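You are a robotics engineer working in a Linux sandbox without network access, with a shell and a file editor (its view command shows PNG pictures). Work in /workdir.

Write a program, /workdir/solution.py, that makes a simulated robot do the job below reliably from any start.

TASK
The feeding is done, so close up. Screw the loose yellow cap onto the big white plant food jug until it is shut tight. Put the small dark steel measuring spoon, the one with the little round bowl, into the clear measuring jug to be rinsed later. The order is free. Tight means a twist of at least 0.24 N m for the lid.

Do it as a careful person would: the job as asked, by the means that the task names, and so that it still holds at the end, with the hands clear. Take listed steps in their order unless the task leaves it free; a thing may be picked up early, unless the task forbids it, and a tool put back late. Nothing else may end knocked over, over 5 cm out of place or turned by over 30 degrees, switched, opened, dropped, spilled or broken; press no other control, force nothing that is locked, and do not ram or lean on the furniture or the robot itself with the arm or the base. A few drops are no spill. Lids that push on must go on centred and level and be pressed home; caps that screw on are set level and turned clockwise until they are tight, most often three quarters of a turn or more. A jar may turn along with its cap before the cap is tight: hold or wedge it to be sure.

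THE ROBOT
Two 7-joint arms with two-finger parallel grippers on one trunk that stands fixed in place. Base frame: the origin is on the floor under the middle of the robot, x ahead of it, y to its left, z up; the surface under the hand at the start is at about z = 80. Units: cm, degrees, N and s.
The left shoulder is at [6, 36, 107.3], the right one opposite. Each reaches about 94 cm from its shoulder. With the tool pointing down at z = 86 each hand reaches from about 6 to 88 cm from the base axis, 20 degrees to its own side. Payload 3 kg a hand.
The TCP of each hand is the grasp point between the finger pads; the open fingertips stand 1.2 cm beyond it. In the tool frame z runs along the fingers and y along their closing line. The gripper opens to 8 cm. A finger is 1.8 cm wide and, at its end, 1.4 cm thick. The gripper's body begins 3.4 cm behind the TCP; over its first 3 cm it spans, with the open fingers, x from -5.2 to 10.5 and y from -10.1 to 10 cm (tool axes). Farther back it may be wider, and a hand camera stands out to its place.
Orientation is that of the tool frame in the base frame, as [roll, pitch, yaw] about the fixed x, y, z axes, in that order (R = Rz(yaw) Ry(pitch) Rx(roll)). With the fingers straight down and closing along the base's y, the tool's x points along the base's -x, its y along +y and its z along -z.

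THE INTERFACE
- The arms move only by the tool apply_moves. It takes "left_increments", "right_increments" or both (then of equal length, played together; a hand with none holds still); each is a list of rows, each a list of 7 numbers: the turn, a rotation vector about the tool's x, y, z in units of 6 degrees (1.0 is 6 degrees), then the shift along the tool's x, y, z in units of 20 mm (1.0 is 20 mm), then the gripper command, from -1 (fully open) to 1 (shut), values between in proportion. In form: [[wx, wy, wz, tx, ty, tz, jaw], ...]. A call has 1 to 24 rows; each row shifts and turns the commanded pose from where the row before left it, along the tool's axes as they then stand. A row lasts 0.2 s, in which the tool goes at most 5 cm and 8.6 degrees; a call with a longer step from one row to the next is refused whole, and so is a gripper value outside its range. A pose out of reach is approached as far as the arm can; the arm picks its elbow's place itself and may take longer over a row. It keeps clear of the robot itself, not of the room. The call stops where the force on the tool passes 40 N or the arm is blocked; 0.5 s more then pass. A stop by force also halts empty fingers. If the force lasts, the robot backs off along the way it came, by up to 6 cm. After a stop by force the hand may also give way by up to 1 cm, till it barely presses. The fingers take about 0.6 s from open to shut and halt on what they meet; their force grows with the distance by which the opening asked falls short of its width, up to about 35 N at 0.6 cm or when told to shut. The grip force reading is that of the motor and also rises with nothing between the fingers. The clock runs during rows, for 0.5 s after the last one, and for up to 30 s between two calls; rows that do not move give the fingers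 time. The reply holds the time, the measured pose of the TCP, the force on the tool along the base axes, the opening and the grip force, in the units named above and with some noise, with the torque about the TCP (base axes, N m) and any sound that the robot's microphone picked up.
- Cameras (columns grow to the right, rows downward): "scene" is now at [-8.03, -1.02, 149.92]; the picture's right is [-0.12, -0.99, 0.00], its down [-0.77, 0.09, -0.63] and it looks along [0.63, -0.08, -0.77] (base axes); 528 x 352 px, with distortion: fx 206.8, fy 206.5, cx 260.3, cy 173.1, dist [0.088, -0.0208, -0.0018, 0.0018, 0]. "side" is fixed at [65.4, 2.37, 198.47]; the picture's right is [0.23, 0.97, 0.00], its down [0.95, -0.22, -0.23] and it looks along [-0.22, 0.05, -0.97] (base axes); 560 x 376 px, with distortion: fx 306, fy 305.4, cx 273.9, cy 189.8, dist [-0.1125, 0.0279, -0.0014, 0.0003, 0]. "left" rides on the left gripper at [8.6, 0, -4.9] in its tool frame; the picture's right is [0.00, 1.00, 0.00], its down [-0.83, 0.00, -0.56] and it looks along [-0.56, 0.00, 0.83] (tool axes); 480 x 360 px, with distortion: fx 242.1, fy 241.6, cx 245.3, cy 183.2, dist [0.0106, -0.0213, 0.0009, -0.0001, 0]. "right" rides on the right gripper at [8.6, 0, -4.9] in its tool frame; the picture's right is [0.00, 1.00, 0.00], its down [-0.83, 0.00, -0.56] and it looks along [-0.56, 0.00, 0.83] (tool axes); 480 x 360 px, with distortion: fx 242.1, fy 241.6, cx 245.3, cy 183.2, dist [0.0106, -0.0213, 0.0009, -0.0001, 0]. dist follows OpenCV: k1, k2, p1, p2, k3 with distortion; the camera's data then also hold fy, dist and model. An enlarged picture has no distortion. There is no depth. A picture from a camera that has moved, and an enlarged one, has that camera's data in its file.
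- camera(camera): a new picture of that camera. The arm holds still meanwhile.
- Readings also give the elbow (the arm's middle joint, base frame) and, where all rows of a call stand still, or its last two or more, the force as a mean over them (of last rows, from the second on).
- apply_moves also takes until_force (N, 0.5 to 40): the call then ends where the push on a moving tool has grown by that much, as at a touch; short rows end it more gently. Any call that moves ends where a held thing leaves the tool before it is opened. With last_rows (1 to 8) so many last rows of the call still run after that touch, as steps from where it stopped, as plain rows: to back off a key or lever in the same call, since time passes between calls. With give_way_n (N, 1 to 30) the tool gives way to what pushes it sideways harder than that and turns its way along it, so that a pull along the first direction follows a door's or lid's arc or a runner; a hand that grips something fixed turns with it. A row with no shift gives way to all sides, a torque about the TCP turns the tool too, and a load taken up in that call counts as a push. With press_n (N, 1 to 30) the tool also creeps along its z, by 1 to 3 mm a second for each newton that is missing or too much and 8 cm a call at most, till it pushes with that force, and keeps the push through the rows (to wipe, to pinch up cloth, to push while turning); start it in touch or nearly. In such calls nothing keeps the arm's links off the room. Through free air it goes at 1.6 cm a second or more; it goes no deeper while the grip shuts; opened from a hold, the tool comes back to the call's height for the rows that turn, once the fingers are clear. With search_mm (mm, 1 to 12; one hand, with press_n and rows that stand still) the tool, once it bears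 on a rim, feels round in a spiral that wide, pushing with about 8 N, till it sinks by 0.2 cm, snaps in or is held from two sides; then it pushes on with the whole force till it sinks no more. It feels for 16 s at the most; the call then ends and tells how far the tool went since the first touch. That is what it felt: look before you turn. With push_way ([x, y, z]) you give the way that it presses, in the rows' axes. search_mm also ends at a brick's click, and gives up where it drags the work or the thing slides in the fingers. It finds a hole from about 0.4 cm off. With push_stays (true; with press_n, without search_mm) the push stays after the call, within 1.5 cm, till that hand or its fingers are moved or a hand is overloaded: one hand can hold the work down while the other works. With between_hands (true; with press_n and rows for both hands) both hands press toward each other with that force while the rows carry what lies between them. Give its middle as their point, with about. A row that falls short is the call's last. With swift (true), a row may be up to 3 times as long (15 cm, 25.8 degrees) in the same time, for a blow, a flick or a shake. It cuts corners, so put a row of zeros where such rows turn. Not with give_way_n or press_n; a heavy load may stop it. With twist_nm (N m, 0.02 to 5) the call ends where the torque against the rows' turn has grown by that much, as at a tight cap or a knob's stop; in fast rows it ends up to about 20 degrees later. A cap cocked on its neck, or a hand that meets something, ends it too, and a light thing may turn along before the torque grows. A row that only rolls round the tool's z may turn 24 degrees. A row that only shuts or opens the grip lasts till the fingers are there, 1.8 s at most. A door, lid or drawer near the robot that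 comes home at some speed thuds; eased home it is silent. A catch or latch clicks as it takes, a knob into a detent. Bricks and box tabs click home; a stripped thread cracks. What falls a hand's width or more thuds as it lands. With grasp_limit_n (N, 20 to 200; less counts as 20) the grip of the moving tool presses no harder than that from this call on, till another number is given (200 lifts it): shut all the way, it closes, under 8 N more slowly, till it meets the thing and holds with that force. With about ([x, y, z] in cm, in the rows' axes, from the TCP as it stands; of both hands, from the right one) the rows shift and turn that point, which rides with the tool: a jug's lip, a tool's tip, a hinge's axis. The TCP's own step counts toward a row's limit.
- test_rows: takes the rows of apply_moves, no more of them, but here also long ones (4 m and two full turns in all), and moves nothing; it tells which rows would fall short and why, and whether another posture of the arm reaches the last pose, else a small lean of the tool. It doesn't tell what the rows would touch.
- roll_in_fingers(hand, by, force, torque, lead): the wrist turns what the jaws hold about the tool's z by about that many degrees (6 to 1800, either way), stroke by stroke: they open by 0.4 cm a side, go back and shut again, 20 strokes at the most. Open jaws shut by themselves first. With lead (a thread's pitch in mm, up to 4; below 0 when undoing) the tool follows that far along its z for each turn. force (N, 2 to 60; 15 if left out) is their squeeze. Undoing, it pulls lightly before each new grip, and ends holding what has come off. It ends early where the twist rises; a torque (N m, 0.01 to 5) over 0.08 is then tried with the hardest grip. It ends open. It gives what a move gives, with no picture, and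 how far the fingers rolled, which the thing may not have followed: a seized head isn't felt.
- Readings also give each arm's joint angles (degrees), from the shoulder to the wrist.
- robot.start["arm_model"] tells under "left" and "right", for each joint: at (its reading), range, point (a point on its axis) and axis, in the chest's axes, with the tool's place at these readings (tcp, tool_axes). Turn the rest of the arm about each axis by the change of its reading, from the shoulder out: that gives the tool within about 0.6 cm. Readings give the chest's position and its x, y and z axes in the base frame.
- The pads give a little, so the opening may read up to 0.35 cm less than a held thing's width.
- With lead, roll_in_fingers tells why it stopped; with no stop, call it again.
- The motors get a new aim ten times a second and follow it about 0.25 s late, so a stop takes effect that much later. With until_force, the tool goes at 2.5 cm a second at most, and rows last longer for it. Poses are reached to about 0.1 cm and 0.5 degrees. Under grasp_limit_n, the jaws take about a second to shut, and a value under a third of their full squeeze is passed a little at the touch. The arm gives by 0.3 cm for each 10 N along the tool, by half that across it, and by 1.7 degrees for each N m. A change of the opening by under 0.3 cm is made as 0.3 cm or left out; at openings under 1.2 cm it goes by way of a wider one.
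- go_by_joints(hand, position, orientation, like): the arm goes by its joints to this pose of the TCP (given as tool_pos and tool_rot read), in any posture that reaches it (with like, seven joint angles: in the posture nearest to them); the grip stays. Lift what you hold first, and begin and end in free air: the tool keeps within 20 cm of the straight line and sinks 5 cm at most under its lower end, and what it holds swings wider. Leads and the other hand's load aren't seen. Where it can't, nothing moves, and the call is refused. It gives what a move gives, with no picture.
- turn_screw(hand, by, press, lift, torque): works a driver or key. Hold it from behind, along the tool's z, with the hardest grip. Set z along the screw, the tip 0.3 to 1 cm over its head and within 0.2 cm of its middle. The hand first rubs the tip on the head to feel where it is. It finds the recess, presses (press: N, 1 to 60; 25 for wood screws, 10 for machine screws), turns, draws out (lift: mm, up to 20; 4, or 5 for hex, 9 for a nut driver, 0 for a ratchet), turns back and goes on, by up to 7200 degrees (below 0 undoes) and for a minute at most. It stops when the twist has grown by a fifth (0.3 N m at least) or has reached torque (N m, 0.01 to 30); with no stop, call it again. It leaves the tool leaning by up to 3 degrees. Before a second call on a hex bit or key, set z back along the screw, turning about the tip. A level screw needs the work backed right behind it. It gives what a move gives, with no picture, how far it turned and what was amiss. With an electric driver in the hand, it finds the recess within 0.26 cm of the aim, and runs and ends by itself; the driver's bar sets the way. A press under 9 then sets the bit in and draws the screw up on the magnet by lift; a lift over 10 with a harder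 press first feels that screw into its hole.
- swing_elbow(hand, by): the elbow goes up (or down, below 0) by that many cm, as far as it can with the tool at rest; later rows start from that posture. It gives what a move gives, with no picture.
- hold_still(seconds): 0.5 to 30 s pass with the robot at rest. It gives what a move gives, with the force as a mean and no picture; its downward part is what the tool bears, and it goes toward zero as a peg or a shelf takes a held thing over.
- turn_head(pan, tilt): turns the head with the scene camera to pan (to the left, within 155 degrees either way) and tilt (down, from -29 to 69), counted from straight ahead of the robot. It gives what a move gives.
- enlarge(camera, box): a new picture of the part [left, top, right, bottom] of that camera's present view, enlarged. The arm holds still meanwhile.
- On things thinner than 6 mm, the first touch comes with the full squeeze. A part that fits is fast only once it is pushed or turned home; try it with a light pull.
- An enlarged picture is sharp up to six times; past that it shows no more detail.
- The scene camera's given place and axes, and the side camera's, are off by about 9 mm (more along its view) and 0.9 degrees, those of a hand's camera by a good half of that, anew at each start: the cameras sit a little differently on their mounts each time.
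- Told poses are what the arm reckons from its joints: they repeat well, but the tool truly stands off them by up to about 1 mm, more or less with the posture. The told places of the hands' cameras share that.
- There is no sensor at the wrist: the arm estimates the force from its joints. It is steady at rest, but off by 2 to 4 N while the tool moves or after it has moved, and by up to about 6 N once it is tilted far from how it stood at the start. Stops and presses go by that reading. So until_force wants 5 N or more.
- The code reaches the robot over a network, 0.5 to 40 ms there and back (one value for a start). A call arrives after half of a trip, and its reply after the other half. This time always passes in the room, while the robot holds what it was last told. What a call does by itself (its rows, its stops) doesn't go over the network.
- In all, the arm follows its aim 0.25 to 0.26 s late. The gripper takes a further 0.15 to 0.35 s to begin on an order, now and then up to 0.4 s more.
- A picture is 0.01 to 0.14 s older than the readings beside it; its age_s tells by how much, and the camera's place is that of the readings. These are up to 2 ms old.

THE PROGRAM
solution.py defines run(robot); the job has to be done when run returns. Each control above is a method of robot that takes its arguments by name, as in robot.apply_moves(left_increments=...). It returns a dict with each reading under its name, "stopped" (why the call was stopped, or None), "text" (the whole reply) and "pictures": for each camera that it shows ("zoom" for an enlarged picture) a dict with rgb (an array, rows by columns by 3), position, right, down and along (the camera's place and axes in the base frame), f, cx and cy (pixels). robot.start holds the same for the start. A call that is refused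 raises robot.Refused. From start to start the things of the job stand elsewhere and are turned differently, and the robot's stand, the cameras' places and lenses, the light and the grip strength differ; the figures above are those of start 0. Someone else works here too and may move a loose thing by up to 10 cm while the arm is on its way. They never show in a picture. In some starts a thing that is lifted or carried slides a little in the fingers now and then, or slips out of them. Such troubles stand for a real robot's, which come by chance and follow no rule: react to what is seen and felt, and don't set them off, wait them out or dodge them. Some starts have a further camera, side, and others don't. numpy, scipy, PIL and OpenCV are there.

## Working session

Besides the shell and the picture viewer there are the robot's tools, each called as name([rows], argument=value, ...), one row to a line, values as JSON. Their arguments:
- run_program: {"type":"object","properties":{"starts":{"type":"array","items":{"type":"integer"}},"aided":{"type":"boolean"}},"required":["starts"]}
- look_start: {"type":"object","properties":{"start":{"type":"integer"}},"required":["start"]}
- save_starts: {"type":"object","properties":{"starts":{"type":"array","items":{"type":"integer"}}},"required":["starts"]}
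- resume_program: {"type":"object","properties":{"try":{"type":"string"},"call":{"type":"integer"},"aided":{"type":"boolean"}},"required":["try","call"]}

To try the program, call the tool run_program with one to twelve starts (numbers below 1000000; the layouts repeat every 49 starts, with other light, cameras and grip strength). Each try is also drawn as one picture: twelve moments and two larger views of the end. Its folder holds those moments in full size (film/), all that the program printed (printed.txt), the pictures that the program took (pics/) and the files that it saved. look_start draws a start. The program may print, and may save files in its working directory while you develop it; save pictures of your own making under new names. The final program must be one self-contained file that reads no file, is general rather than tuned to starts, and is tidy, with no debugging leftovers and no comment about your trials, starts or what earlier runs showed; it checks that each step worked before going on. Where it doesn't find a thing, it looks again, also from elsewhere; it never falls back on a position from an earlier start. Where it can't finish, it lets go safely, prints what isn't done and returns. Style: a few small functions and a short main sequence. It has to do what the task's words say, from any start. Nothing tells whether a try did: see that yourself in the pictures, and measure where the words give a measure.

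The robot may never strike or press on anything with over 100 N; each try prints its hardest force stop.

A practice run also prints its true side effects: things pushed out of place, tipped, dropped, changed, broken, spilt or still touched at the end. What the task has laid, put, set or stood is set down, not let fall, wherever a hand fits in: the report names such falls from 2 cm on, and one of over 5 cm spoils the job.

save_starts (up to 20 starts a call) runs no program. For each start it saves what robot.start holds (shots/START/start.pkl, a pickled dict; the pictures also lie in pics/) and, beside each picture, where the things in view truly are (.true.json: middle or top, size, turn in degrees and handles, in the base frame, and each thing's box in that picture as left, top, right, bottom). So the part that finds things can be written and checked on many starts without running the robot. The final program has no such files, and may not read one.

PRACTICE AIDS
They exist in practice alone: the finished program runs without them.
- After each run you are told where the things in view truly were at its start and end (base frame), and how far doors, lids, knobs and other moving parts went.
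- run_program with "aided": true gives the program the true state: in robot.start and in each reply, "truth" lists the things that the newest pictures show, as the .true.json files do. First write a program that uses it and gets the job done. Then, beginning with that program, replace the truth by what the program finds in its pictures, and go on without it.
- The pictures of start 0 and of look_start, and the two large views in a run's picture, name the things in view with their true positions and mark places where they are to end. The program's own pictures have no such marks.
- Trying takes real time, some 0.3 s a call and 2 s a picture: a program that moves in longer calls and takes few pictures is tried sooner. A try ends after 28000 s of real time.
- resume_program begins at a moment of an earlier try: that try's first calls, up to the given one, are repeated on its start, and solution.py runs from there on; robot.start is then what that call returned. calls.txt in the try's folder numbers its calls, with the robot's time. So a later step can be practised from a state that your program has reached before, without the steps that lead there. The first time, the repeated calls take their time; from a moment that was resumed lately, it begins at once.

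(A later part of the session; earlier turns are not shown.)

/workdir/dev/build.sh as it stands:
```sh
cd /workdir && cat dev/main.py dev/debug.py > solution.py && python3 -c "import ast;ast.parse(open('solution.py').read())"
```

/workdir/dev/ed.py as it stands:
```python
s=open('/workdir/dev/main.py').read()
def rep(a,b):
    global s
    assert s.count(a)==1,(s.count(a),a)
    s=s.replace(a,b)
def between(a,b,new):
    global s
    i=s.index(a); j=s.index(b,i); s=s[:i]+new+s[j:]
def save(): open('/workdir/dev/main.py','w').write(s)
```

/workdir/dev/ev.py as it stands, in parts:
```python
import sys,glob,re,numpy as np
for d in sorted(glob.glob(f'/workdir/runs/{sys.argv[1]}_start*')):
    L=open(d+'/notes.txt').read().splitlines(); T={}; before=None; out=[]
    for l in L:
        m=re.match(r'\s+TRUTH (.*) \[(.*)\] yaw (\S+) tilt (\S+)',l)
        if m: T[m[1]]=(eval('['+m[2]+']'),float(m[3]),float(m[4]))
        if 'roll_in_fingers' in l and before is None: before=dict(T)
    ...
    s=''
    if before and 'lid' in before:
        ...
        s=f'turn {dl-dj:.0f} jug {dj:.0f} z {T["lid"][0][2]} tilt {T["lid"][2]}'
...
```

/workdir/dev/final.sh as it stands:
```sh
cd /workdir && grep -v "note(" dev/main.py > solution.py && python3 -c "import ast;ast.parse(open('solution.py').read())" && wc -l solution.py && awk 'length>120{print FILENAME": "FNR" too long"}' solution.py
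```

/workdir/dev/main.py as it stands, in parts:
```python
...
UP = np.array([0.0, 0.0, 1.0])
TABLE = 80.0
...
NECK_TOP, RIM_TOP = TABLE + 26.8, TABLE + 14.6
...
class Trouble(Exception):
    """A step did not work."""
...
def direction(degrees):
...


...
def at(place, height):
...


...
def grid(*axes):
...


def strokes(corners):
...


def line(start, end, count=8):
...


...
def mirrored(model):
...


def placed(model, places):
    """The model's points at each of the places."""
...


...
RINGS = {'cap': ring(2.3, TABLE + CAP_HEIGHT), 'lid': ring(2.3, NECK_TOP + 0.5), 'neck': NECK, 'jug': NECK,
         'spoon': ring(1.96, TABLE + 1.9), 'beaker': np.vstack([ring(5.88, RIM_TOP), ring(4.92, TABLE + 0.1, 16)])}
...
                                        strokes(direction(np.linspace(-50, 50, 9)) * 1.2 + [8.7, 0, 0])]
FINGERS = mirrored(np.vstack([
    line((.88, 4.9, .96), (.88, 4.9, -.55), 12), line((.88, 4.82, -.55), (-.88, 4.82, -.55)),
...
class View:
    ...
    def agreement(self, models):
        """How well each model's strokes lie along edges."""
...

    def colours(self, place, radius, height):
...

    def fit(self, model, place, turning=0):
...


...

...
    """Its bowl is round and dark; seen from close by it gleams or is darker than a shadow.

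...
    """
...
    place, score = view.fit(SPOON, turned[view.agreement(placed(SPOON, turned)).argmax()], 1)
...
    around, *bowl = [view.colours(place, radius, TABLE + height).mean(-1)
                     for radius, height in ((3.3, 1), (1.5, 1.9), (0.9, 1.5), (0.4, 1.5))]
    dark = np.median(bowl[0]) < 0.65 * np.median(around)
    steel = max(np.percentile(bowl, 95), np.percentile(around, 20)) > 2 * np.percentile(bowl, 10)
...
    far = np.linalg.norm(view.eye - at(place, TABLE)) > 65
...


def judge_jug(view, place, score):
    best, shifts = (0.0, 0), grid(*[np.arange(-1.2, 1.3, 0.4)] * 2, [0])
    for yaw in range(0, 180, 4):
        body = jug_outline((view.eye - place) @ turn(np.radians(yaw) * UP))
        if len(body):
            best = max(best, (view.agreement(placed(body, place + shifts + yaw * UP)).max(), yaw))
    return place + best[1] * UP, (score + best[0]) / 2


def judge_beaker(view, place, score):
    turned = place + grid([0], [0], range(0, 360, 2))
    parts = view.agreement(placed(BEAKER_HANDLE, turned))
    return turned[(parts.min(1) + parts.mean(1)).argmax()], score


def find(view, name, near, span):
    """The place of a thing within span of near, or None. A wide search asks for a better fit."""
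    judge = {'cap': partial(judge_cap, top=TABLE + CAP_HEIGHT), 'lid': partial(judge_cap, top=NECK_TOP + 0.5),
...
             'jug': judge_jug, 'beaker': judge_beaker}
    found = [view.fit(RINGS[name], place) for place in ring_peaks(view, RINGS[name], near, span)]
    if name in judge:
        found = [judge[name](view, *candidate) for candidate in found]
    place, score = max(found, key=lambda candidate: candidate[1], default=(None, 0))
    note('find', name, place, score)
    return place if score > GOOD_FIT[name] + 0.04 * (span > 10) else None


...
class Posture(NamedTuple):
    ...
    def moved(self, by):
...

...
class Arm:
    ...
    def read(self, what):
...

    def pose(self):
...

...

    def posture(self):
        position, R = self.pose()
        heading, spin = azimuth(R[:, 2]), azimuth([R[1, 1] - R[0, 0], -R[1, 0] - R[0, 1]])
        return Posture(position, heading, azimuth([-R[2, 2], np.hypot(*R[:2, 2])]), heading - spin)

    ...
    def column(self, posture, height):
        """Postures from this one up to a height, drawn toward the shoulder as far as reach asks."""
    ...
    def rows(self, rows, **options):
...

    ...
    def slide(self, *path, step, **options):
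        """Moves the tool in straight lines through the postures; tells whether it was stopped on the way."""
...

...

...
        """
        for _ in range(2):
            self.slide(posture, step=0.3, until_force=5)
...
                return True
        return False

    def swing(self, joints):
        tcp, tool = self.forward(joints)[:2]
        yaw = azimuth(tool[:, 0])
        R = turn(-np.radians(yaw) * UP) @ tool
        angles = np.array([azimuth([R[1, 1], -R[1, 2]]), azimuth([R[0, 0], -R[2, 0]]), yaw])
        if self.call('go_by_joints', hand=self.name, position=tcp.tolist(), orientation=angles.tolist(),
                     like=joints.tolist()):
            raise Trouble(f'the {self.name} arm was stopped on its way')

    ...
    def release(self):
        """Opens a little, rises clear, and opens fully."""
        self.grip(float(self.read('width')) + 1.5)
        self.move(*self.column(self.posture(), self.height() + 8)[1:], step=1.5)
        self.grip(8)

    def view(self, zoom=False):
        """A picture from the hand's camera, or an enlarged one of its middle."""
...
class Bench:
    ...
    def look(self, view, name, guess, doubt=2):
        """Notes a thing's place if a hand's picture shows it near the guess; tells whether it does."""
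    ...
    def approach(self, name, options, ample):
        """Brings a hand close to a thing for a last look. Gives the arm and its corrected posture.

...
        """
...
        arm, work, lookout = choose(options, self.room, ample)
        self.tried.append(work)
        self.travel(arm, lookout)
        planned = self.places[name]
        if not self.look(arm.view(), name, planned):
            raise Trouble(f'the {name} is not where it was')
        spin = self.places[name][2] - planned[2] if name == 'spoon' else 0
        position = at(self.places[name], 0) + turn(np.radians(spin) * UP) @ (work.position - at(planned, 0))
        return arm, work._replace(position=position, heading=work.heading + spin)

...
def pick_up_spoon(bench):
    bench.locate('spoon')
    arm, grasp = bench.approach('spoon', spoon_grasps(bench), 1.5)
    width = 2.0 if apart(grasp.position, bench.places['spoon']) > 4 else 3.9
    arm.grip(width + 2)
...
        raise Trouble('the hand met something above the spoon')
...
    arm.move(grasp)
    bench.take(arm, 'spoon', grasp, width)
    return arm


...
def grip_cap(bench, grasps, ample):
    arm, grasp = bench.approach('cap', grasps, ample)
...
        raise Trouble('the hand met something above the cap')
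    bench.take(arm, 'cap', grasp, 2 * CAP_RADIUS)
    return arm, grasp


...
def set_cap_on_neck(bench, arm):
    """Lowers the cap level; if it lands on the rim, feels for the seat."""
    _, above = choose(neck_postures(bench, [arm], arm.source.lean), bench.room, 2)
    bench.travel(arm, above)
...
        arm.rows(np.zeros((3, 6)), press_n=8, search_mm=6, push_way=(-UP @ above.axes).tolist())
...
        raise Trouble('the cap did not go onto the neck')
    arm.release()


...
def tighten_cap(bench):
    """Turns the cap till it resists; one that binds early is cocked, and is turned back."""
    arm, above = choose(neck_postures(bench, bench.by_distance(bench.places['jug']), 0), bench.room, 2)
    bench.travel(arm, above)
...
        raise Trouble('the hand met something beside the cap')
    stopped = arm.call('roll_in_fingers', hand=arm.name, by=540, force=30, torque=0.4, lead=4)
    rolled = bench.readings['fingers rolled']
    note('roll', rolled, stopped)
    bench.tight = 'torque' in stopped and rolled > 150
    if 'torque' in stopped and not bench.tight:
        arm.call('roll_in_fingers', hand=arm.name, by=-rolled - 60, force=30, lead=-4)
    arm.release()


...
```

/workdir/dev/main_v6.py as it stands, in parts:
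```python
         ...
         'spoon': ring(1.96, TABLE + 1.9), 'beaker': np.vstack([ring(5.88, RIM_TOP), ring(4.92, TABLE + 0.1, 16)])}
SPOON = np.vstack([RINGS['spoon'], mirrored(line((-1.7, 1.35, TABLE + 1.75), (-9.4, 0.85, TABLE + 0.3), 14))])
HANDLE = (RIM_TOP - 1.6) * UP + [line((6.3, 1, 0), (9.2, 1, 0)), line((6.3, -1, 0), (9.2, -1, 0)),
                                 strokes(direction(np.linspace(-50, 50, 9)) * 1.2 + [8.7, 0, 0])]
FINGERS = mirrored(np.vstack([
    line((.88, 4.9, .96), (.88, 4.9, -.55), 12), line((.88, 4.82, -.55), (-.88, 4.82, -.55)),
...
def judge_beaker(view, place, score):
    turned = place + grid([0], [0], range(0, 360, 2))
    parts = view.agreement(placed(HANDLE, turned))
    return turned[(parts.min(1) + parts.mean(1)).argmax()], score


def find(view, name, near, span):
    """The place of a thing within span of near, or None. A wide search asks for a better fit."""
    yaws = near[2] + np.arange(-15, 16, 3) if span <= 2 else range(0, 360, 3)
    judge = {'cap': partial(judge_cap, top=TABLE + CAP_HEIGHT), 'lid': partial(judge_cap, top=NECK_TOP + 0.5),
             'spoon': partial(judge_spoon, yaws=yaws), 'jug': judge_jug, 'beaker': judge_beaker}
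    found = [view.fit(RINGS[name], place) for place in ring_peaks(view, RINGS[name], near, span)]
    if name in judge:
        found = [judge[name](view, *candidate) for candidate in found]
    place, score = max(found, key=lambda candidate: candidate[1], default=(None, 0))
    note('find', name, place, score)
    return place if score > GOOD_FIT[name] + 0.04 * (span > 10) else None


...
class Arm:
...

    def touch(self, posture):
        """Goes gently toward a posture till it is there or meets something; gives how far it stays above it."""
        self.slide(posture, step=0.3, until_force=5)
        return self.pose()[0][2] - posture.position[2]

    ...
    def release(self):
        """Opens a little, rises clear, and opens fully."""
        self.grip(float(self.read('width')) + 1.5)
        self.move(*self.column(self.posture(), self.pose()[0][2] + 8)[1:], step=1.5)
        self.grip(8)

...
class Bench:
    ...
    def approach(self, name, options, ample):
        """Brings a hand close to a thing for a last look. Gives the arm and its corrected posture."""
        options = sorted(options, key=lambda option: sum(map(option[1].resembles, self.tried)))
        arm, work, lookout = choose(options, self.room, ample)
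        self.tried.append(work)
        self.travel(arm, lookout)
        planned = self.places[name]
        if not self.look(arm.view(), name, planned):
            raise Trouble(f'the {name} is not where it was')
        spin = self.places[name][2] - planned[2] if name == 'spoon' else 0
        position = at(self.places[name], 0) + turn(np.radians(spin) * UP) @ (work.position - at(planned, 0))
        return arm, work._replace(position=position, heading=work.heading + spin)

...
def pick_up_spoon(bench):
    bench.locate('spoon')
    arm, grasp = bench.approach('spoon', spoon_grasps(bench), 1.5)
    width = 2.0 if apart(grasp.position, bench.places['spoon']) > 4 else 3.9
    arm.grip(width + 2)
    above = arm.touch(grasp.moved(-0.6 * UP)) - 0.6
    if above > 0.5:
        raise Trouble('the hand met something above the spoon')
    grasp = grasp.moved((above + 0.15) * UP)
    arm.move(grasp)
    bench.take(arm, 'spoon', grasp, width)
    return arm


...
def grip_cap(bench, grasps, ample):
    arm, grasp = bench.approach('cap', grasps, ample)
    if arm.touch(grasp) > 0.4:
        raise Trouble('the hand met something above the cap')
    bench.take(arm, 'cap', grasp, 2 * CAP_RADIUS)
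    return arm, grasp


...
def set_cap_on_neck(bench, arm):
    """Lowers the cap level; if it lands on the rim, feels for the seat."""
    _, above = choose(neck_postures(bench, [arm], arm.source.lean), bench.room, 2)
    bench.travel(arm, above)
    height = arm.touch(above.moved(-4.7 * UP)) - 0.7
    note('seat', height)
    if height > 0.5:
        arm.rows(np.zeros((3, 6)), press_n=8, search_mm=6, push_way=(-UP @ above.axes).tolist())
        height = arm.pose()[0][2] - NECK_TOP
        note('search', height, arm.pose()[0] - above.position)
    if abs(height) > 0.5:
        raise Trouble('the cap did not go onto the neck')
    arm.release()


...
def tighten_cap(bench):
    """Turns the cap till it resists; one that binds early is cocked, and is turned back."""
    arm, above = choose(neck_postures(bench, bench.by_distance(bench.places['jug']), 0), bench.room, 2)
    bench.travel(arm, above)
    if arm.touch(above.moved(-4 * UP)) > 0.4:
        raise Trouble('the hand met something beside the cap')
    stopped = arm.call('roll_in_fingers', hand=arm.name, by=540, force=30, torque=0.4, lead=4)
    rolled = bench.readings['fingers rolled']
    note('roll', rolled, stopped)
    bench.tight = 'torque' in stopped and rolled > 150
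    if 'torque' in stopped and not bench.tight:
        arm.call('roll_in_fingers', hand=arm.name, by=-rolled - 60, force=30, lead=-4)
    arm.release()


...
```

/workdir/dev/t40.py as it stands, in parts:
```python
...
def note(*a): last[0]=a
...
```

```bash
cd /workdir/dev; python3 - <<'E'
from ed import *
if 'SPOON_HANDLE' not in open('main.py').read():
    rep('''SPOON = np.vstack([RINGS['spoon'], mirrored(line((-1.7, 1.35, TABLE + 1.75), (-9.4, 0.85, TABLE + 0.3), 14))])
HANDLE = (RIM_TOP - 1.6) * UP + [line((6.3, 1, 0), (9.2, 1, 0)), line((6.3, -1, 0), (9.2, -1, 0)),
                                 strokes(direction(np.linspace(-50, 50, 9)) * 1.2 + [8.7, 0, 0])]
''','''SPOON_HANDLE = mirrored(line((-1.7, 1.35, TABLE + 1.75), (-9.4, 0.85, TABLE + 0.3), 14))
SPOON = np.vstack([RINGS['spoon'], SPOON_HANDLE])
BEAKER_HANDLE = (RIM_TOP - 1.6) * UP + [line((6.3, 1, 0), (9.2, 1, 0)), line((6.3, -1, 0), (9.2, -1, 0)),
                                        strokes(direction(np.linspace(-50, 50, 9)) * 1.2 + [8.7, 0, 0])]
''')
    rep("placed(HANDLE, turned)","placed(BEAKER_HANDLE, turned)")
    between('def judge_spoon(','def judge_jug(','''def judge_spoon(view, place, _, yaw, doubt):
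    """Its bowl is round and dark; seen from close by it gleams or is darker than a shadow.

    A handle that hardly shows is believed only if it points the expected way.
    """
    turned = grid(place[:1], place[1:2], yaw + np.arange(-doubt, doubt + 1, 3))
    place, score = view.fit(SPOON, turned[view.agreement(placed(SPOON, turned)).argmax()], 1)
    rim, handle = [view.agreement(placed(part, place))[0] for part in (RINGS['spoon'], SPOON_HANDLE)]
    around, *bowl = [view.colours(place, radius, TABLE + height).mean(-1)
                     for radius, height in ((3.3, 1), (1.5, 1.9), (0.9, 1.5), (0.4, 1.5))]
    dark = np.median(bowl[0]) < 0.65 * np.median(around)
    steel = max(np.percentile(bowl, 95), np.percentile(around, 20)) > 2 * np.percentile(bowl, 10)
    believed = handle > 0.25 or abs(place[2] - yaw) < 12
    far = np.linalg.norm(view.eye - at(place, TABLE)) > 65
    return place, (score + rim) / 2 * (rim > 0.28 and dark and (steel and believed or far))


''')
    rep('''    yaws = near[2] + np.arange(-15, 16, 3) if span <= 2 else range(0, 360, 3)
''','')
    rep("""             'spoon': partial(judge_spoon, yaws=yaws), 'jug': judge_jug, 'beaker': judge_beaker}""",
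        """             'spoon': partial(judge_spoon, yaw=near[2], doubt=15 if span <= 2 else 180),
             'jug': judge_jug, 'beaker': judge_beaker}""")
    between('    def touch(self, posture):','    def swing(','''    def touch(self, posture, slack=0.4):
        """Goes gently down to a posture or till it meets something; tells whether it came within slack of it.

        The force reading is noisy, so it goes on once after an early stop.
        """
        for _ in range(2):
            self.slide(posture, step=0.3, until_force=5)
            if self.height() < posture.position[2] + slack:
                return True
        return False

''')
    rep('''    def posture(self):
''','''    def height(self):
        return self.read('tool_pos')[2]

    def posture(self):
''')
    rep("self.column(self.posture(), self.pose()[0][2] + 8)","self.column(self.posture(), self.height() + 8)")
    rep('''    above = arm.touch(grasp.moved(-0.6 * UP)) - 0.6
    if above > 0.5:
        raise Trouble('the hand met something above the spoon')
    grasp = grasp.moved((above + 0.15) * UP)
''','''    if not arm.touch(grasp.moved(-0.6 * UP), 1.1):
        raise Trouble('the hand met something above the spoon')
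    grasp = grasp._replace(position=at(grasp.position, arm.height() + 0.15))
''')
    rep("    if arm.touch(grasp) > 0.4:\n","    if not arm.touch(grasp):\n")
    rep("    if arm.touch(above.moved(-4 * UP)) > 0.4:\n","    if not arm.touch(above.moved(-4 * UP)):\n")
    between("    height = arm.touch(above.moved(-4.7 * UP)) - 0.7","        raise Trouble('the cap did not go onto the neck')",'''    arm.touch(above.moved(-4.7 * UP), 3)
    note('seat', arm.height() - NECK_TOP)
    if arm.height() > NECK_TOP + 0.5:
        arm.rows(np.zeros((3, 6)), press_n=8, search_mm=6, push_way=(-UP @ above.axes).tolist())
        note('search', arm.height() - NECK_TOP, arm.pose()[0] - above.position)
    if abs(arm.height() - NECK_TOP) > 0.5:
''')
    rep('''        """Brings a hand close to a thing for a last look. Gives the arm and its corrected posture."""
        options = sorted(options, key=lambda option: sum(map(option[1].resembles, self.tried)))
''','''        """Brings a hand close to a thing for a last look. Gives the arm and its corrected posture.

        Postures that have failed twice come last.
        """
        options = sorted(options, key=lambda option: sum(map(option[1].resembles, self.tried)) // 2)
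''')
    save()
E
grep -n "touch(" main.py; grep -n "spin" main.py | sed -n 1,12p; sh build.sh
```

```text
425:    def touch(self, posture, slack=0.4):
651:                arm.touch(source)
680:    if not arm.touch(grasp.moved(-0.6 * UP), 1.1):
721:    if not arm.touch(grasp):
797:    arm.touch(above.moved(-4.7 * UP), 3)
822:    if not arm.touch(above.moved(-4 * UP)):
328:        heading, spin = azimuth(R[:, 2]), azimuth([R[1, 1] - R[0, 0], -R[1, 0] - R[0, 1]])
329:        return Posture(position, heading, azimuth([-R[2, 2], np.hypot(*R[:2, 2])]), heading - spin)
357:        R, across, spin = posture.axes, direction(bearing + 90), posture.heading - posture.roll - bearing
358:        joints = np.array([-self.side * bearing, 20, 0, 100, 0, 70, self.side * spin])
414:            spin = Rotation.from_matrix(tool.T @ posture.axes).as_rotvec()
416:            count = int(max(np.linalg.norm(shift) / step, np.degrees(np.linalg.norm(spin)) / 7)) + 1
417:            rows += [np.r_[np.degrees(spin) / 6, shift @ turn(spin * i / count) / 2] / count for i in range(count)]
630:        spin = self.places[name][2] - planned[2] if name == 'spoon' else 0
631:        position = at(self.places[name], 0) + turn(np.radians(spin) * UP) @ (work.position - at(planned, 0))
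632:        return arm, work._replace(position=position, heading=work.heading + spin)
```

run_program(starts=[1039,1044,1035,1038,1041,1022,1000,64,293,1023], aided=true)

```text
start 1039: the program ran to its end; ended at 233 s after 114 calls; force stops 0; side effects: none; picture: runs/049_start1039/film.png
truly, at the start (base frame, cm): plant food jug middle [42.1, -8.8, 93.4], turned 151.0 degrees; measuring spoon middle [76.0, 5.6, 80.4], turned -25.0 degrees; measuring jug middle [57.1, 21.5, 87.3], turned -90.0 degrees; sack top middle [95.4, -24.5, 113.2]; pouch top middle [76.9, -10.8, 92.7]
truly, at the end (base frame, cm): plant food jug middle [42.1, -8.9, 93.4], turned 150.0 degrees; measuring spoon middle [56.9, 23.9, 84.6], turned -64.0 degrees; measuring jug middle [57.1, 21.4, 87.3], turned -90.0 degrees; grow bag rim middle [37.9, 58.6, 99.3]
put_spoon_in_beaker: the thing slipped out of the fingers

start 1044: the program ran to its end; ended at 186 s after 81 calls; force stops 0; side effects: none; picture: runs/049_start1044/film.png
truly, at the start (base frame, cm): plant food jug middle [51.9, -6.0, 93.4], turned 64.0 degrees; measuring spoon middle [81.0, 10.6, 80.4], turned -25.0 degrees; measuring jug middle [62.1, 26.5, 87.3], turned -90.0 degrees; pouch top middle [81.9, -5.8, 92.7]
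truly, at the end (base frame, cm): plant food jug middle [51.9, -6.1, 93.4], turned 65.0 degrees; measuring spoon middle [62.3, 30.0, 84.9], turned -81.0 degrees; measuring jug middle [62.1, 26.6, 87.3], turned -90.0 degrees; grow bag rim middle [42.9, 63.6, 99.3]

start 1035: the program ran to its end; ended at 186 s after 81 calls; force stops 0; side effects: none; picture: runs/049_start1035/film.png
truly, at the start (base frame, cm): plant food jug middle [30.5, -6.3, 93.4], turned -68.0 degrees; measuring spoon middle [76.0, 5.6, 80.4], turned -25.0 degrees; measuring jug middle [57.1, 21.5, 87.3], turned -90.0 degrees
truly, at the end (base frame, cm): plant food jug middle [30.5, -6.4, 93.4], turned -71.0 degrees; measuring spoon middle [57.5, 25.0, 85.0], turned -76.0 degrees; measuring jug middle [57.1, 21.6, 87.3], turned -90.0 degrees; grow bag rim middle [37.9, 58.6, 99.3]

start 1038: the program ran to its end; ended at 232 s after 103 calls; force stops 0; side effects: none; picture: runs/049_start1038/film.png
truly, at the start (base frame, cm): plant food jug middle [37.7, -34.3, 93.4], turned 168.0 degrees; measuring spoon middle [76.0, 0.6, 80.4], turned -25.0 degrees; measuring jug middle [57.1, 16.5, 87.3], turned -90.0 degrees; sack top middle [95.4, -29.5, 113.2]; pouch top middle [76.9, -15.7, 92.7]
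truly, at the end (base frame, cm): plant food jug middle [37.7, -34.4, 93.4], turned 166.0 degrees; measuring spoon middle [56.6, 19.7, 85.1], turned -65.0 degrees; measuring jug middle [57.1, 16.6, 87.3], turned -90.0 degrees; lid middle [37.7, -34.4, 106.1], turned -7.0 degrees; grow bag rim middle [37.9, 53.6, 99.3]
close_jug: the thing slipped out of the fingers

start 1041: the program ran to its end; ended at 277 s after 130 calls; force stops 0; side effects: bark crumb tipped; bark crumb was pushed out of place; picture: runs/049_start1041/film.png
truly, at the start (base frame, cm): plant food jug middle [34.6, -24.9, 93.4], turned -70.0 degrees; measuring spoon middle [76.0, 5.6, 80.4], turned -25.0 degrees; measuring jug middle [57.1, 21.5, 87.3], turned -90.0 degrees
truly, at the end (base frame, cm): plant food jug middle [34.5, -24.9, 93.4], turned -72.0 degrees; measuring spoon middle [57.1, 23.8, 84.4], turned -67.0 degrees; measuring jug middle [57.1, 21.5, 87.3], turned -90.0 degrees; grow bag rim middle [37.9, 58.6, 99.3]; lid middle [34.5, -24.9, 106.1], turned -59.0 degrees
put_spoon_in_beaker: the thing slipped out of the fingers
close_jug: the thing slipped out of the fingers

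start 1022: the program ran to its end; ended at 221 s after 102 calls; force stops 0; side effects: none; picture: runs/049_start1022/film.png
truly, at the start (base frame, cm): plant food jug middle [55.4, -20.1, 93.4], turned -83.0 degrees; measuring spoon middle [86.0, 5.6, 80.4], turned -25.0 degrees; measuring jug middle [67.1, 21.5, 87.3], turned -90.0 degrees
truly, at the end (base frame, cm): plant food jug middle [55.4, -20.1, 93.4], turned -85.0 degrees; measuring spoon middle [67.0, 25.1, 85.0], turned -88.0 degrees; measuring jug middle [67.1, 21.5, 87.3], turned -90.0 degrees; grow bag rim middle [47.9, 58.6, 99.3]
close_jug: the thing slipped out of the fingers

start 1000: the program ran to its end; ended at 182 s after 80 calls; force stops 0; side effects: none; picture: runs/049_start1000/film.png
truly, at the start (base frame, cm): plant food jug middle [47.6, -12.0, 93.4], turned 78.0 degrees; measuring spoon middle [76.0, 10.6, 80.4], turned -25.0 degrees; measuring jug middle [57.1, 26.5, 87.3], turned -90.0 degrees
truly, at the end (base frame, cm): plant food jug middle [47.6, -12.0, 93.4], turned 75.0 degrees; measuring spoon middle [56.5, 29.7, 85.1], turned -68.0 degrees; measuring jug middle [57.1, 26.5, 87.3], turned -90.0 degrees; grow bag rim middle [37.9, 63.6, 99.3]

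start 64: the program ran to its end; ended at 231 s after 102 calls; force stops 0; side effects: none; picture: runs/049_start64/film.png
truly, at the start (base frame, cm): plant food jug middle [51.9, -6.0, 93.4], turned 64.0 degrees; measuring spoon middle [81.0, 10.6, 80.4], turned -25.0 degrees; measuring jug middle [62.1, 26.5, 87.3], turned -90.0 degrees
truly, at the end (base frame, cm): plant food jug middle [51.9, -6.0, 93.4], turned 65.0 degrees; measuring spoon middle [62.4, 30.0, 84.9], turned -81.0 degrees; measuring jug middle [62.1, 26.6, 87.3], turned -90.0 degrees; grow bag rim middle [42.9, 63.6, 99.3]
close_jug: the thing slipped out of the fingers

start 293: the program ran to its end; ended at 206 s after 102 calls; force stops 0; side effects: none; picture: runs/049_start293/film.png
truly, at the start (base frame, cm): plant food jug middle [56.8, -23.5, 93.4], turned -93.0 degrees; measuring spoon middle [81.0, -19.4, 80.4], turned -25.0 degrees; measuring jug middle [62.1, -3.5, 87.3], turned -90.0 degrees; grow bag rim middle [42.9, 33.6, 99.3]
truly, at the end (base frame, cm): plant food jug middle [56.8, -23.5, 93.4], turned -94.0 degrees; measuring spoon middle [62.9, -2.0, 84.6], turned 162.0 degrees; measuring jug middle [62.1, -3.5, 87.3], turned -90.0 degrees; grow bag rim middle [42.9, 33.6, 99.3]; lid middle [56.8, -23.5, 106.1], turned 3.0 degrees

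start 1023: the program ran to its end; ended at 230 s after 102 calls; force stops 0; side effects: none; picture: runs/049_start1023/film.png
truly, at the start (base frame, cm): plant food jug middle [53.6, -6.7, 93.4], turned 86.0 degrees; measuring spoon middle [81.0, 10.6, 80.4], turned -25.0 degrees; measuring jug middle [62.1, 26.5, 87.3], turned -90.0 degrees; grow bag rim middle [42.9, 63.6, 99.3]
truly, at the end (base frame, cm): plant food jug middle [53.6, -6.7, 93.4], turned 86.0 degrees; measuring spoon middle [61.6, 28.6, 84.4], turned -72.0 degrees; measuring jug middle [62.1, 26.5, 87.3], turned -90.0 degrees; grow bag rim middle [42.9, 63.6, 99.3]
put_spoon_in_beaker: the thing slipped out of the fingers
```

```bash
cd /workdir; r=$(ls runs | tail -1 | cut -c1-3); python3 dev/ev.py $r | sed 's/the thing slipped out of the fingers/slip/g' | cut -c1-200; grep "find spoon" runs/${r}_start1039/notes.txt | cut -c1-110
```

```text
049_start1000 turn 265 jug 3 z 106.1 tilt 0.0 | seat 0.14, roll 232.00
049_start1022 turn 264 jug 2 z 106.1 tilt 0.0 | TROU slip, seat 0.35, roll 232.00
049_start1023 turn 268 jug 0 z 106.1 tilt 0.0 | TROU slip, seat -0.11, roll 221.00
049_start1035 turn 265 jug 3 z 106.1 tilt 0.0 | seat 1.52, sear -0.07, roll 256.00
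049_start1038 turn 266 jug 2 z 106.1 tilt 0.0 | TROU slip, seat 1.93, sear 0.39, roll 256.00
049_start1039 turn 267 jug 0 z 106.1 tilt 0.0 | TROU slip, seat 1.41, sear 0.03, roll 232.00
049_start1041 turn 264 jug 2 z 106.1 tilt 0.0 | TROU slip, TROU slip, seat 0.07, roll 256.00
049_start1044 turn 269 jug 0 z 106.1 tilt 0.0 | seat 1.67, sear 0.14, roll 222.00
049_start293 turn 268 jug 0 z 106.1 tilt 0.0 | seat 1.50, sear 0.01, roll 231.00
049_start64 turn 269 jug 0 z 106.1 tilt 0.0 | TROU slip, seat 1.73, sear 0.19, roll 222.00
    find spoon [ 80.45   4.62 -23.88] 0.48 ERR [0.74 0.75] yaw -25.0
    find spoon [79.22  4.02 24.  ] 0.00 ERR [-0.5   0.15] yaw -25.0
    find spoon [ 80.33   4.64 -23.88] 0.37 ERR [0.62 0.77] yaw -25.0
    find spoon [ 80.32   4.62 -24.  ] 0.38 ERR [0.6  0.75] yaw -25.0
    find spoon [ 79.21   4.04 -24.62] 0.43 ERR [-0.51  0.18] yaw -25.0
    find spoon [ 79.67   3.85 -24.75] 0.43 ERR [-0.04 -0.02] yaw -25.0
    find spoon [ 78.07   4.55 -19.62] 0.43 ERR [-0.49  0.15] yaw -20.0
    find spoon [ 78.39   4.47 -20.12] 0.43 ERR [-0.16  0.07] yaw -20.0
```

```bash
cd /workdir; cp dev/main.py dev/main_v7.py; sh dev/final.sh; grep -c "note(\|pickle\|_RNG\|open(" solution.py; md5sum solution.py
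```

```text
863 solution.py
0
e48cc55f5148cd28cc4d686825f043ca  solution.py
```

run_program(starts=[1045,1046,1047,1048,1049,1050,1051,1052,1053,1054,1055,1056])

```text
start 1045: the program ran to its end; ended at 243 s after 109 calls; force stops 0; side effects: none; picture: runs/050_start1045/film.png
truly, at the start (base frame, cm): plant food jug middle [43.3, -17.2, 93.4], turned 122.0 degrees; measuring spoon middle [76.0, 5.6, 80.4], turned -25.0 degrees; measuring jug middle [57.1, 21.5, 87.3], turned -90.0 degrees
truly, at the end (base frame, cm): plant food jug middle [43.3, -17.2, 93.4], turned 121.0 degrees; measuring spoon middle [56.6, 24.7, 85.1], turned -67.0 degrees; measuring jug middle [57.1, 21.6, 87.3], turned -90.0 degrees; grow bag rim middle [37.9, 58.6, 99.3]; lid middle [43.3, -17.2, 106.1], turned 180.0 degrees
close_jug: the thing slipped out of the fingers

start 1046: the program ran to its end; ended at 233 s after 108 calls; force stops 0; side effects: none; picture: runs/050_start1046/film.png
truly, at the start (base frame, cm): plant food jug middle [44.6, -22.7, 93.4], turned -174.0 degrees; measuring spoon middle [76.0, 0.6, 80.4], turned -25.0 degrees; measuring jug middle [57.1, 16.5, 87.3], turned -90.0 degrees; sack top middle [95.4, -29.5, 113.2]; pouch top middle [76.9, -15.8, 92.7]
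truly, at the end (base frame, cm): plant food jug middle [44.6, -22.7, 93.4], turned -175.0 degrees; measuring spoon middle [56.6, 19.6, 85.1], turned -65.0 degrees; measuring jug middle [57.1, 16.5, 87.3], turned -90.0 degrees; grow bag rim middle [37.9, 53.6, 99.3]; lid middle [44.6, -22.7, 106.1], turned -27.0 degrees
put_spoon_in_beaker: the thing slipped out of the fingers

start 1047: the program ran to its end; ended at 196 s after 89 calls; force stops 0; side effects: none; picture: runs/050_start1047/film.png
truly, at the start (base frame, cm): plant food jug middle [34.5, -21.2, 93.4], turned 1.0 degrees; measuring spoon middle [76.0, -14.4, 80.4], turned -25.0 degrees; measuring jug middle [57.1, 1.5, 87.3], turned -90.0 degrees; pouch top middle [76.9, -30.7, 92.7]
truly, at the end (base frame, cm): plant food jug middle [34.5, -21.3, 93.4], turned 0.0 degrees; measuring spoon middle [57.2, 4.9, 84.9], turned -81.0 degrees; measuring jug middle [57.1, 1.6, 87.3], turned -90.0 degrees; grow bag rim middle [37.9, 38.6, 99.3]; lid middle [34.5, -21.3, 106.1], turned 5.0 degrees

start 1048: the program ran to its end; ended at 184 s after 82 calls; force stops 0; side effects: none; picture: runs/050_start1048/film.png
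truly, at the start (base frame, cm): plant food jug middle [49.7, -10.7, 93.4], turned 121.0 degrees; measuring spoon middle [81.0, 10.6, 80.4], turned -25.0 degrees; measuring jug middle [62.1, 26.5, 87.3], turned -90.0 degrees
truly, at the end (base frame, cm): plant food jug middle [49.7, -10.7, 93.4], turned 119.0 degrees; measuring spoon middle [61.5, 29.5, 85.0], turned -69.0 degrees; measuring jug middle [62.1, 26.6, 87.3], turned -90.0 degrees; grow bag rim middle [42.9, 63.6, 99.3]

start 1049: the program ran to its end; ended at 189 s after 95 calls; force stops 0; side effects: none; picture: runs/050_start1049/film.png
truly, at the start (base frame, cm): plant food jug middle [47.6, -12.0, 93.4], turned 78.0 degrees; measuring spoon middle [76.0, 10.6, 80.4], turned -25.0 degrees; measuring jug middle [57.1, 26.5, 87.3], turned -90.0 degrees
truly, at the end (base frame, cm): plant food jug middle [47.6, -12.1, 93.4], turned 78.0 degrees; measuring spoon middle [56.7, 29.7, 85.0], turned -64.0 degrees; measuring jug middle [57.1, 26.6, 87.3], turned -90.0 degrees; grow bag rim middle [37.9, 63.6, 99.3]

start 1050: the program ran to its end; ended at 187 s after 81 calls; force stops 0; side effects: none; picture: runs/050_start1050/film.png
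truly, at the start (base frame, cm): plant food jug middle [44.8, -14.4, 93.4], turned 152.0 degrees; measuring spoon middle [81.0, 0.6, 80.4], turned -25.0 degrees; measuring jug middle [62.1, 16.5, 87.3], turned -90.0 degrees; grow bag rim middle [42.9, 53.6, 99.3]
truly, at the end (base frame, cm): plant food jug middle [44.8, -14.4, 93.4], turned 150.0 degrees; measuring spoon middle [62.2, 19.9, 85.0], turned -81.0 degrees; measuring jug middle [62.1, 16.5, 87.3], turned -90.0 degrees; grow bag rim middle [42.9, 53.6, 99.3]

start 1051: the program ran to its end; ended at 186 s after 81 calls; force stops 0; side effects: none; picture: runs/050_start1051/film.png
truly, at the start (base frame, cm): plant food jug middle [27.6, -7.2, 93.4], turned 135.0 degrees; measuring spoon middle [76.0, 5.6, 80.4], turned -25.0 degrees; measuring jug middle [57.1, 21.5, 87.3], turned -90.0 degrees
truly, at the end (base frame, cm): plant food jug middle [27.5, -7.2, 93.4], turned 134.0 degrees; measuring spoon middle [56.6, 24.6, 85.0], turned -65.0 degrees; measuring jug middle [57.1, 21.6, 87.3], turned -90.0 degrees; grow bag rim middle [37.9, 58.6, 99.3]

start 1052: the program ran to its end; ended at 230 s after 102 calls; force stops 1, the hardest at 40 N; side effects: none; picture: runs/050_start1052/film.png
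truly, at the start (base frame, cm): plant food jug middle [30.5, -7.5, 93.4], turned 148.0 degrees; measuring spoon middle [76.0, 10.6, 80.4], turned -25.0 degrees; measuring jug middle [57.1, 26.5, 87.3], turned -90.0 degrees
truly, at the end (base frame, cm): plant food jug middle [30.6, -7.5, 93.4], turned 144.0 degrees; measuring spoon middle [57.2, 30.1, 85.1], turned -79.0 degrees; measuring jug middle [57.1, 26.6, 87.3], turned -90.0 degrees; grow bag rim middle [37.9, 63.6, 99.3]
close_jug: the thing slipped out of the fingers

start 1053: the program ran to its end; ended at 183 s after 82 calls; force stops 0; side effects: none; picture: runs/050_start1053/film.png
truly, at the start (base frame, cm): plant food jug middle [37.9, -23.6, 93.4], turned 33.0 degrees; measuring spoon middle [76.0, 0.6, 80.4], turned -25.0 degrees; measuring jug middle [57.1, 16.5, 87.3], turned -90.0 degrees
truly, at the end (base frame, cm): plant food jug middle [37.9, -23.6, 93.4], turned 34.0 degrees; measuring spoon middle [56.8, 19.7, 85.0], turned -63.0 degrees; measuring jug middle [57.1, 16.6, 87.3], turned -90.0 degrees; grow bag rim middle [37.9, 53.6, 99.3]; lid middle [37.9, -23.6, 106.1], turned -26.0 degrees

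start 1054: the program ran to its end; ended at 182 s after 80 calls; force stops 0; side effects: none; picture: runs/050_start1054/film.png
truly, at the start (base frame, cm): plant food jug middle [34.5, -13.9, 93.4], turned 107.0 degrees; measuring spoon middle [76.0, 5.6, 80.4], turned -25.0 degrees; measuring jug middle [57.1, 21.5, 87.3], turned -90.0 degrees
truly, at the end (base frame, cm): plant food jug middle [34.5, -13.9, 93.4], turned 101.0 degrees; measuring spoon middle [56.7, 24.6, 85.0], turned -69.0 degrees; measuring jug middle [57.1, 21.6, 87.3], turned -90.0 degrees; grow bag rim middle [37.9, 58.6, 99.3]

start 1055: the program ran to its end; ended at 188 s after 80 calls; force stops 0; side effects: none; picture: runs/050_start1055/film.png
truly, at the start (base frame, cm): plant food jug middle [31.8, -8.0, 93.4], turned -93.0 degrees; measuring spoon middle [76.0, 5.6, 80.4], turned -25.0 degrees; measuring jug middle [57.1, 21.5, 87.3], turned -90.0 degrees; grow bag rim middle [37.9, 58.6, 99.3]
truly, at the end (base frame, cm): plant food jug middle [31.8, -8.0, 93.4], turned -98.0 degrees; measuring spoon middle [57.5, 25.1, 85.0], turned -76.0 degrees; measuring jug middle [57.1, 21.6, 87.3], turned -90.0 degrees; grow bag rim middle [37.9, 58.6, 99.3]

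start 1056: the program ran to its end; ended at 184 s after 81 calls; force stops 0; side effects: none; picture: runs/050_start1056/film.png
truly, at the start (base frame, cm): plant food jug middle [37.8, -22.8, 93.4], turned -93.0 degrees; measuring spoon middle [76.0, 5.6, 80.4], turned -25.0 degrees; measuring jug middle [57.1, 21.5, 87.3], turned -90.0 degrees; pouch top middle [76.9, -10.8, 92.7]
truly, at the end (base frame, cm): plant food jug middle [37.7, -22.8, 93.4], turned -96.0 degrees; measuring spoon middle [56.7, 24.7, 85.0], turned -63.0 degrees; measuring jug middle [57.1, 21.6, 87.3], turned -90.0 degrees; grow bag rim middle [37.9, 58.6, 99.3]; lid middle [37.7, -22.8, 106.0], turned -39.0 degrees
```

```bash
cd /workdir; md5sum solution.py; ls runs | tail -15; cat runs/050_start1052/calls.txt | cut -c1-200; cat runs/050_start1052/printed.txt
```

```text
e48cc55f5148cd28cc4d686825f043ca  solution.py
049_start1044
049_start293
049_start64
050_start1045
050_start1046
050_start1047
050_start1048
050_start1049
050_start1050
050_start1051
050_start1052
050_start1053
050_start1054
050_start1055
050_start1056
1 4.8 s go_by_joints
2 6.6 s go_by_joints
3 7.7 s turn_head
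4 7.7 s camera
5 7.8 s enlarge
6 11.5 s go_by_joints
7 11.5 s camera
8 14.5 s go_by_joints
9 15.5 s turn_head
10 15.5 s camera
11 15.6 s enlarge
12 18.5 s go_by_joints
13 18.5 s camera
14 21.0 s go_by_joints
15 22.0 s turn_head
16 22.0 s camera
17 22.1 s enlarge
18 24.6 s go_by_joints
19 24.6 s camera
20 28.1 s go_by_joints
21 34.8 s apply_moves
22 34.9 s camera
23 36.3 s apply_moves
24 41.6 s apply_moves
25 43.8 s apply_moves
26 44.5 s apply_moves
27 45.9 s apply_moves
28 48.3 s apply_moves
29 49.9 s go_by_joints
30 49.9 s camera
31 53.1 s apply_moves
32 54.2 s apply_moves
33 55.9 s apply_moves
34 57.4 s apply_moves
35 58.5 s apply_moves
36 60.1 s go_by_joints
37 60.1 s camera
38 62.6 s go_by_joints
39 65.3 s go_by_joints
40 65.3 s camera
41 70.4 s go_by_joints
42 70.4 s camera
43 74.9 s go_by_joints
44 75.9 s turn_head
45 76.0 s camera
46 76.0 s enlarge
47 79.2 s go_by_joints
48 79.2 s camera
49 81.5 s go_by_joints
50 81.5 s camera
51 81.5 s enlarge
52 83.9 s go_by_joints
53 86.7 s go_by_joints
54 94.2 s apply_moves
55 94.2 s camera
56 99.5 s apply_moves
57 101.4 s apply_moves
58 104.3 s apply_moves
59 105.2 s apply_moves
60 106.5 s apply_moves
61 108.2 s apply_moves
62 109.9 s apply_moves
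63 111.4 s go_by_joints
64 111.4 s camera
65 116.5 s go_by_joints
66 116.5 s camera
67 120.9 s go_by_joints
68 123.1 s go_by_joints
69 123.1 s camera
70 125.5 s go_by_joints
71 125.5 s camera
72 125.5 s enlarge
73 127.9 s go_by_joints
74 131.0 s go_by_joints
75 138.4 s apply_moves
76 138.4 s camera
77 143.8 s apply_moves
78 145.6 s apply_moves
79 149.1 s apply_moves
80 151.4 s go_by_joints
81 154.8 s apply_moves
82 157.2 s apply_moves
83 162.5 s apply_moves
84 163.8 s apply_moves
85 165.6 s apply_moves
86 166.7 s apply_moves
87 168.2 s go_by_joints
88 168.2 s camera
89 173.2 s go_by_joints
90 173.2 s camera
91 178.2 s go_by_joints
92 181.6 s apply_moves
93 184.9 s apply_moves
94 215.0 s roll_in_fingers
95 216.3 s apply_moves
96 218.0 s apply_moves
97 218.9 s apply_moves
98 220.5 s go_by_joints
99 220.5 s camera
100 225.5 s go_by_joints
101 225.5 s camera
102 229.9 s go_by_joints
close_jug: the thing slipped out of the fingers
```

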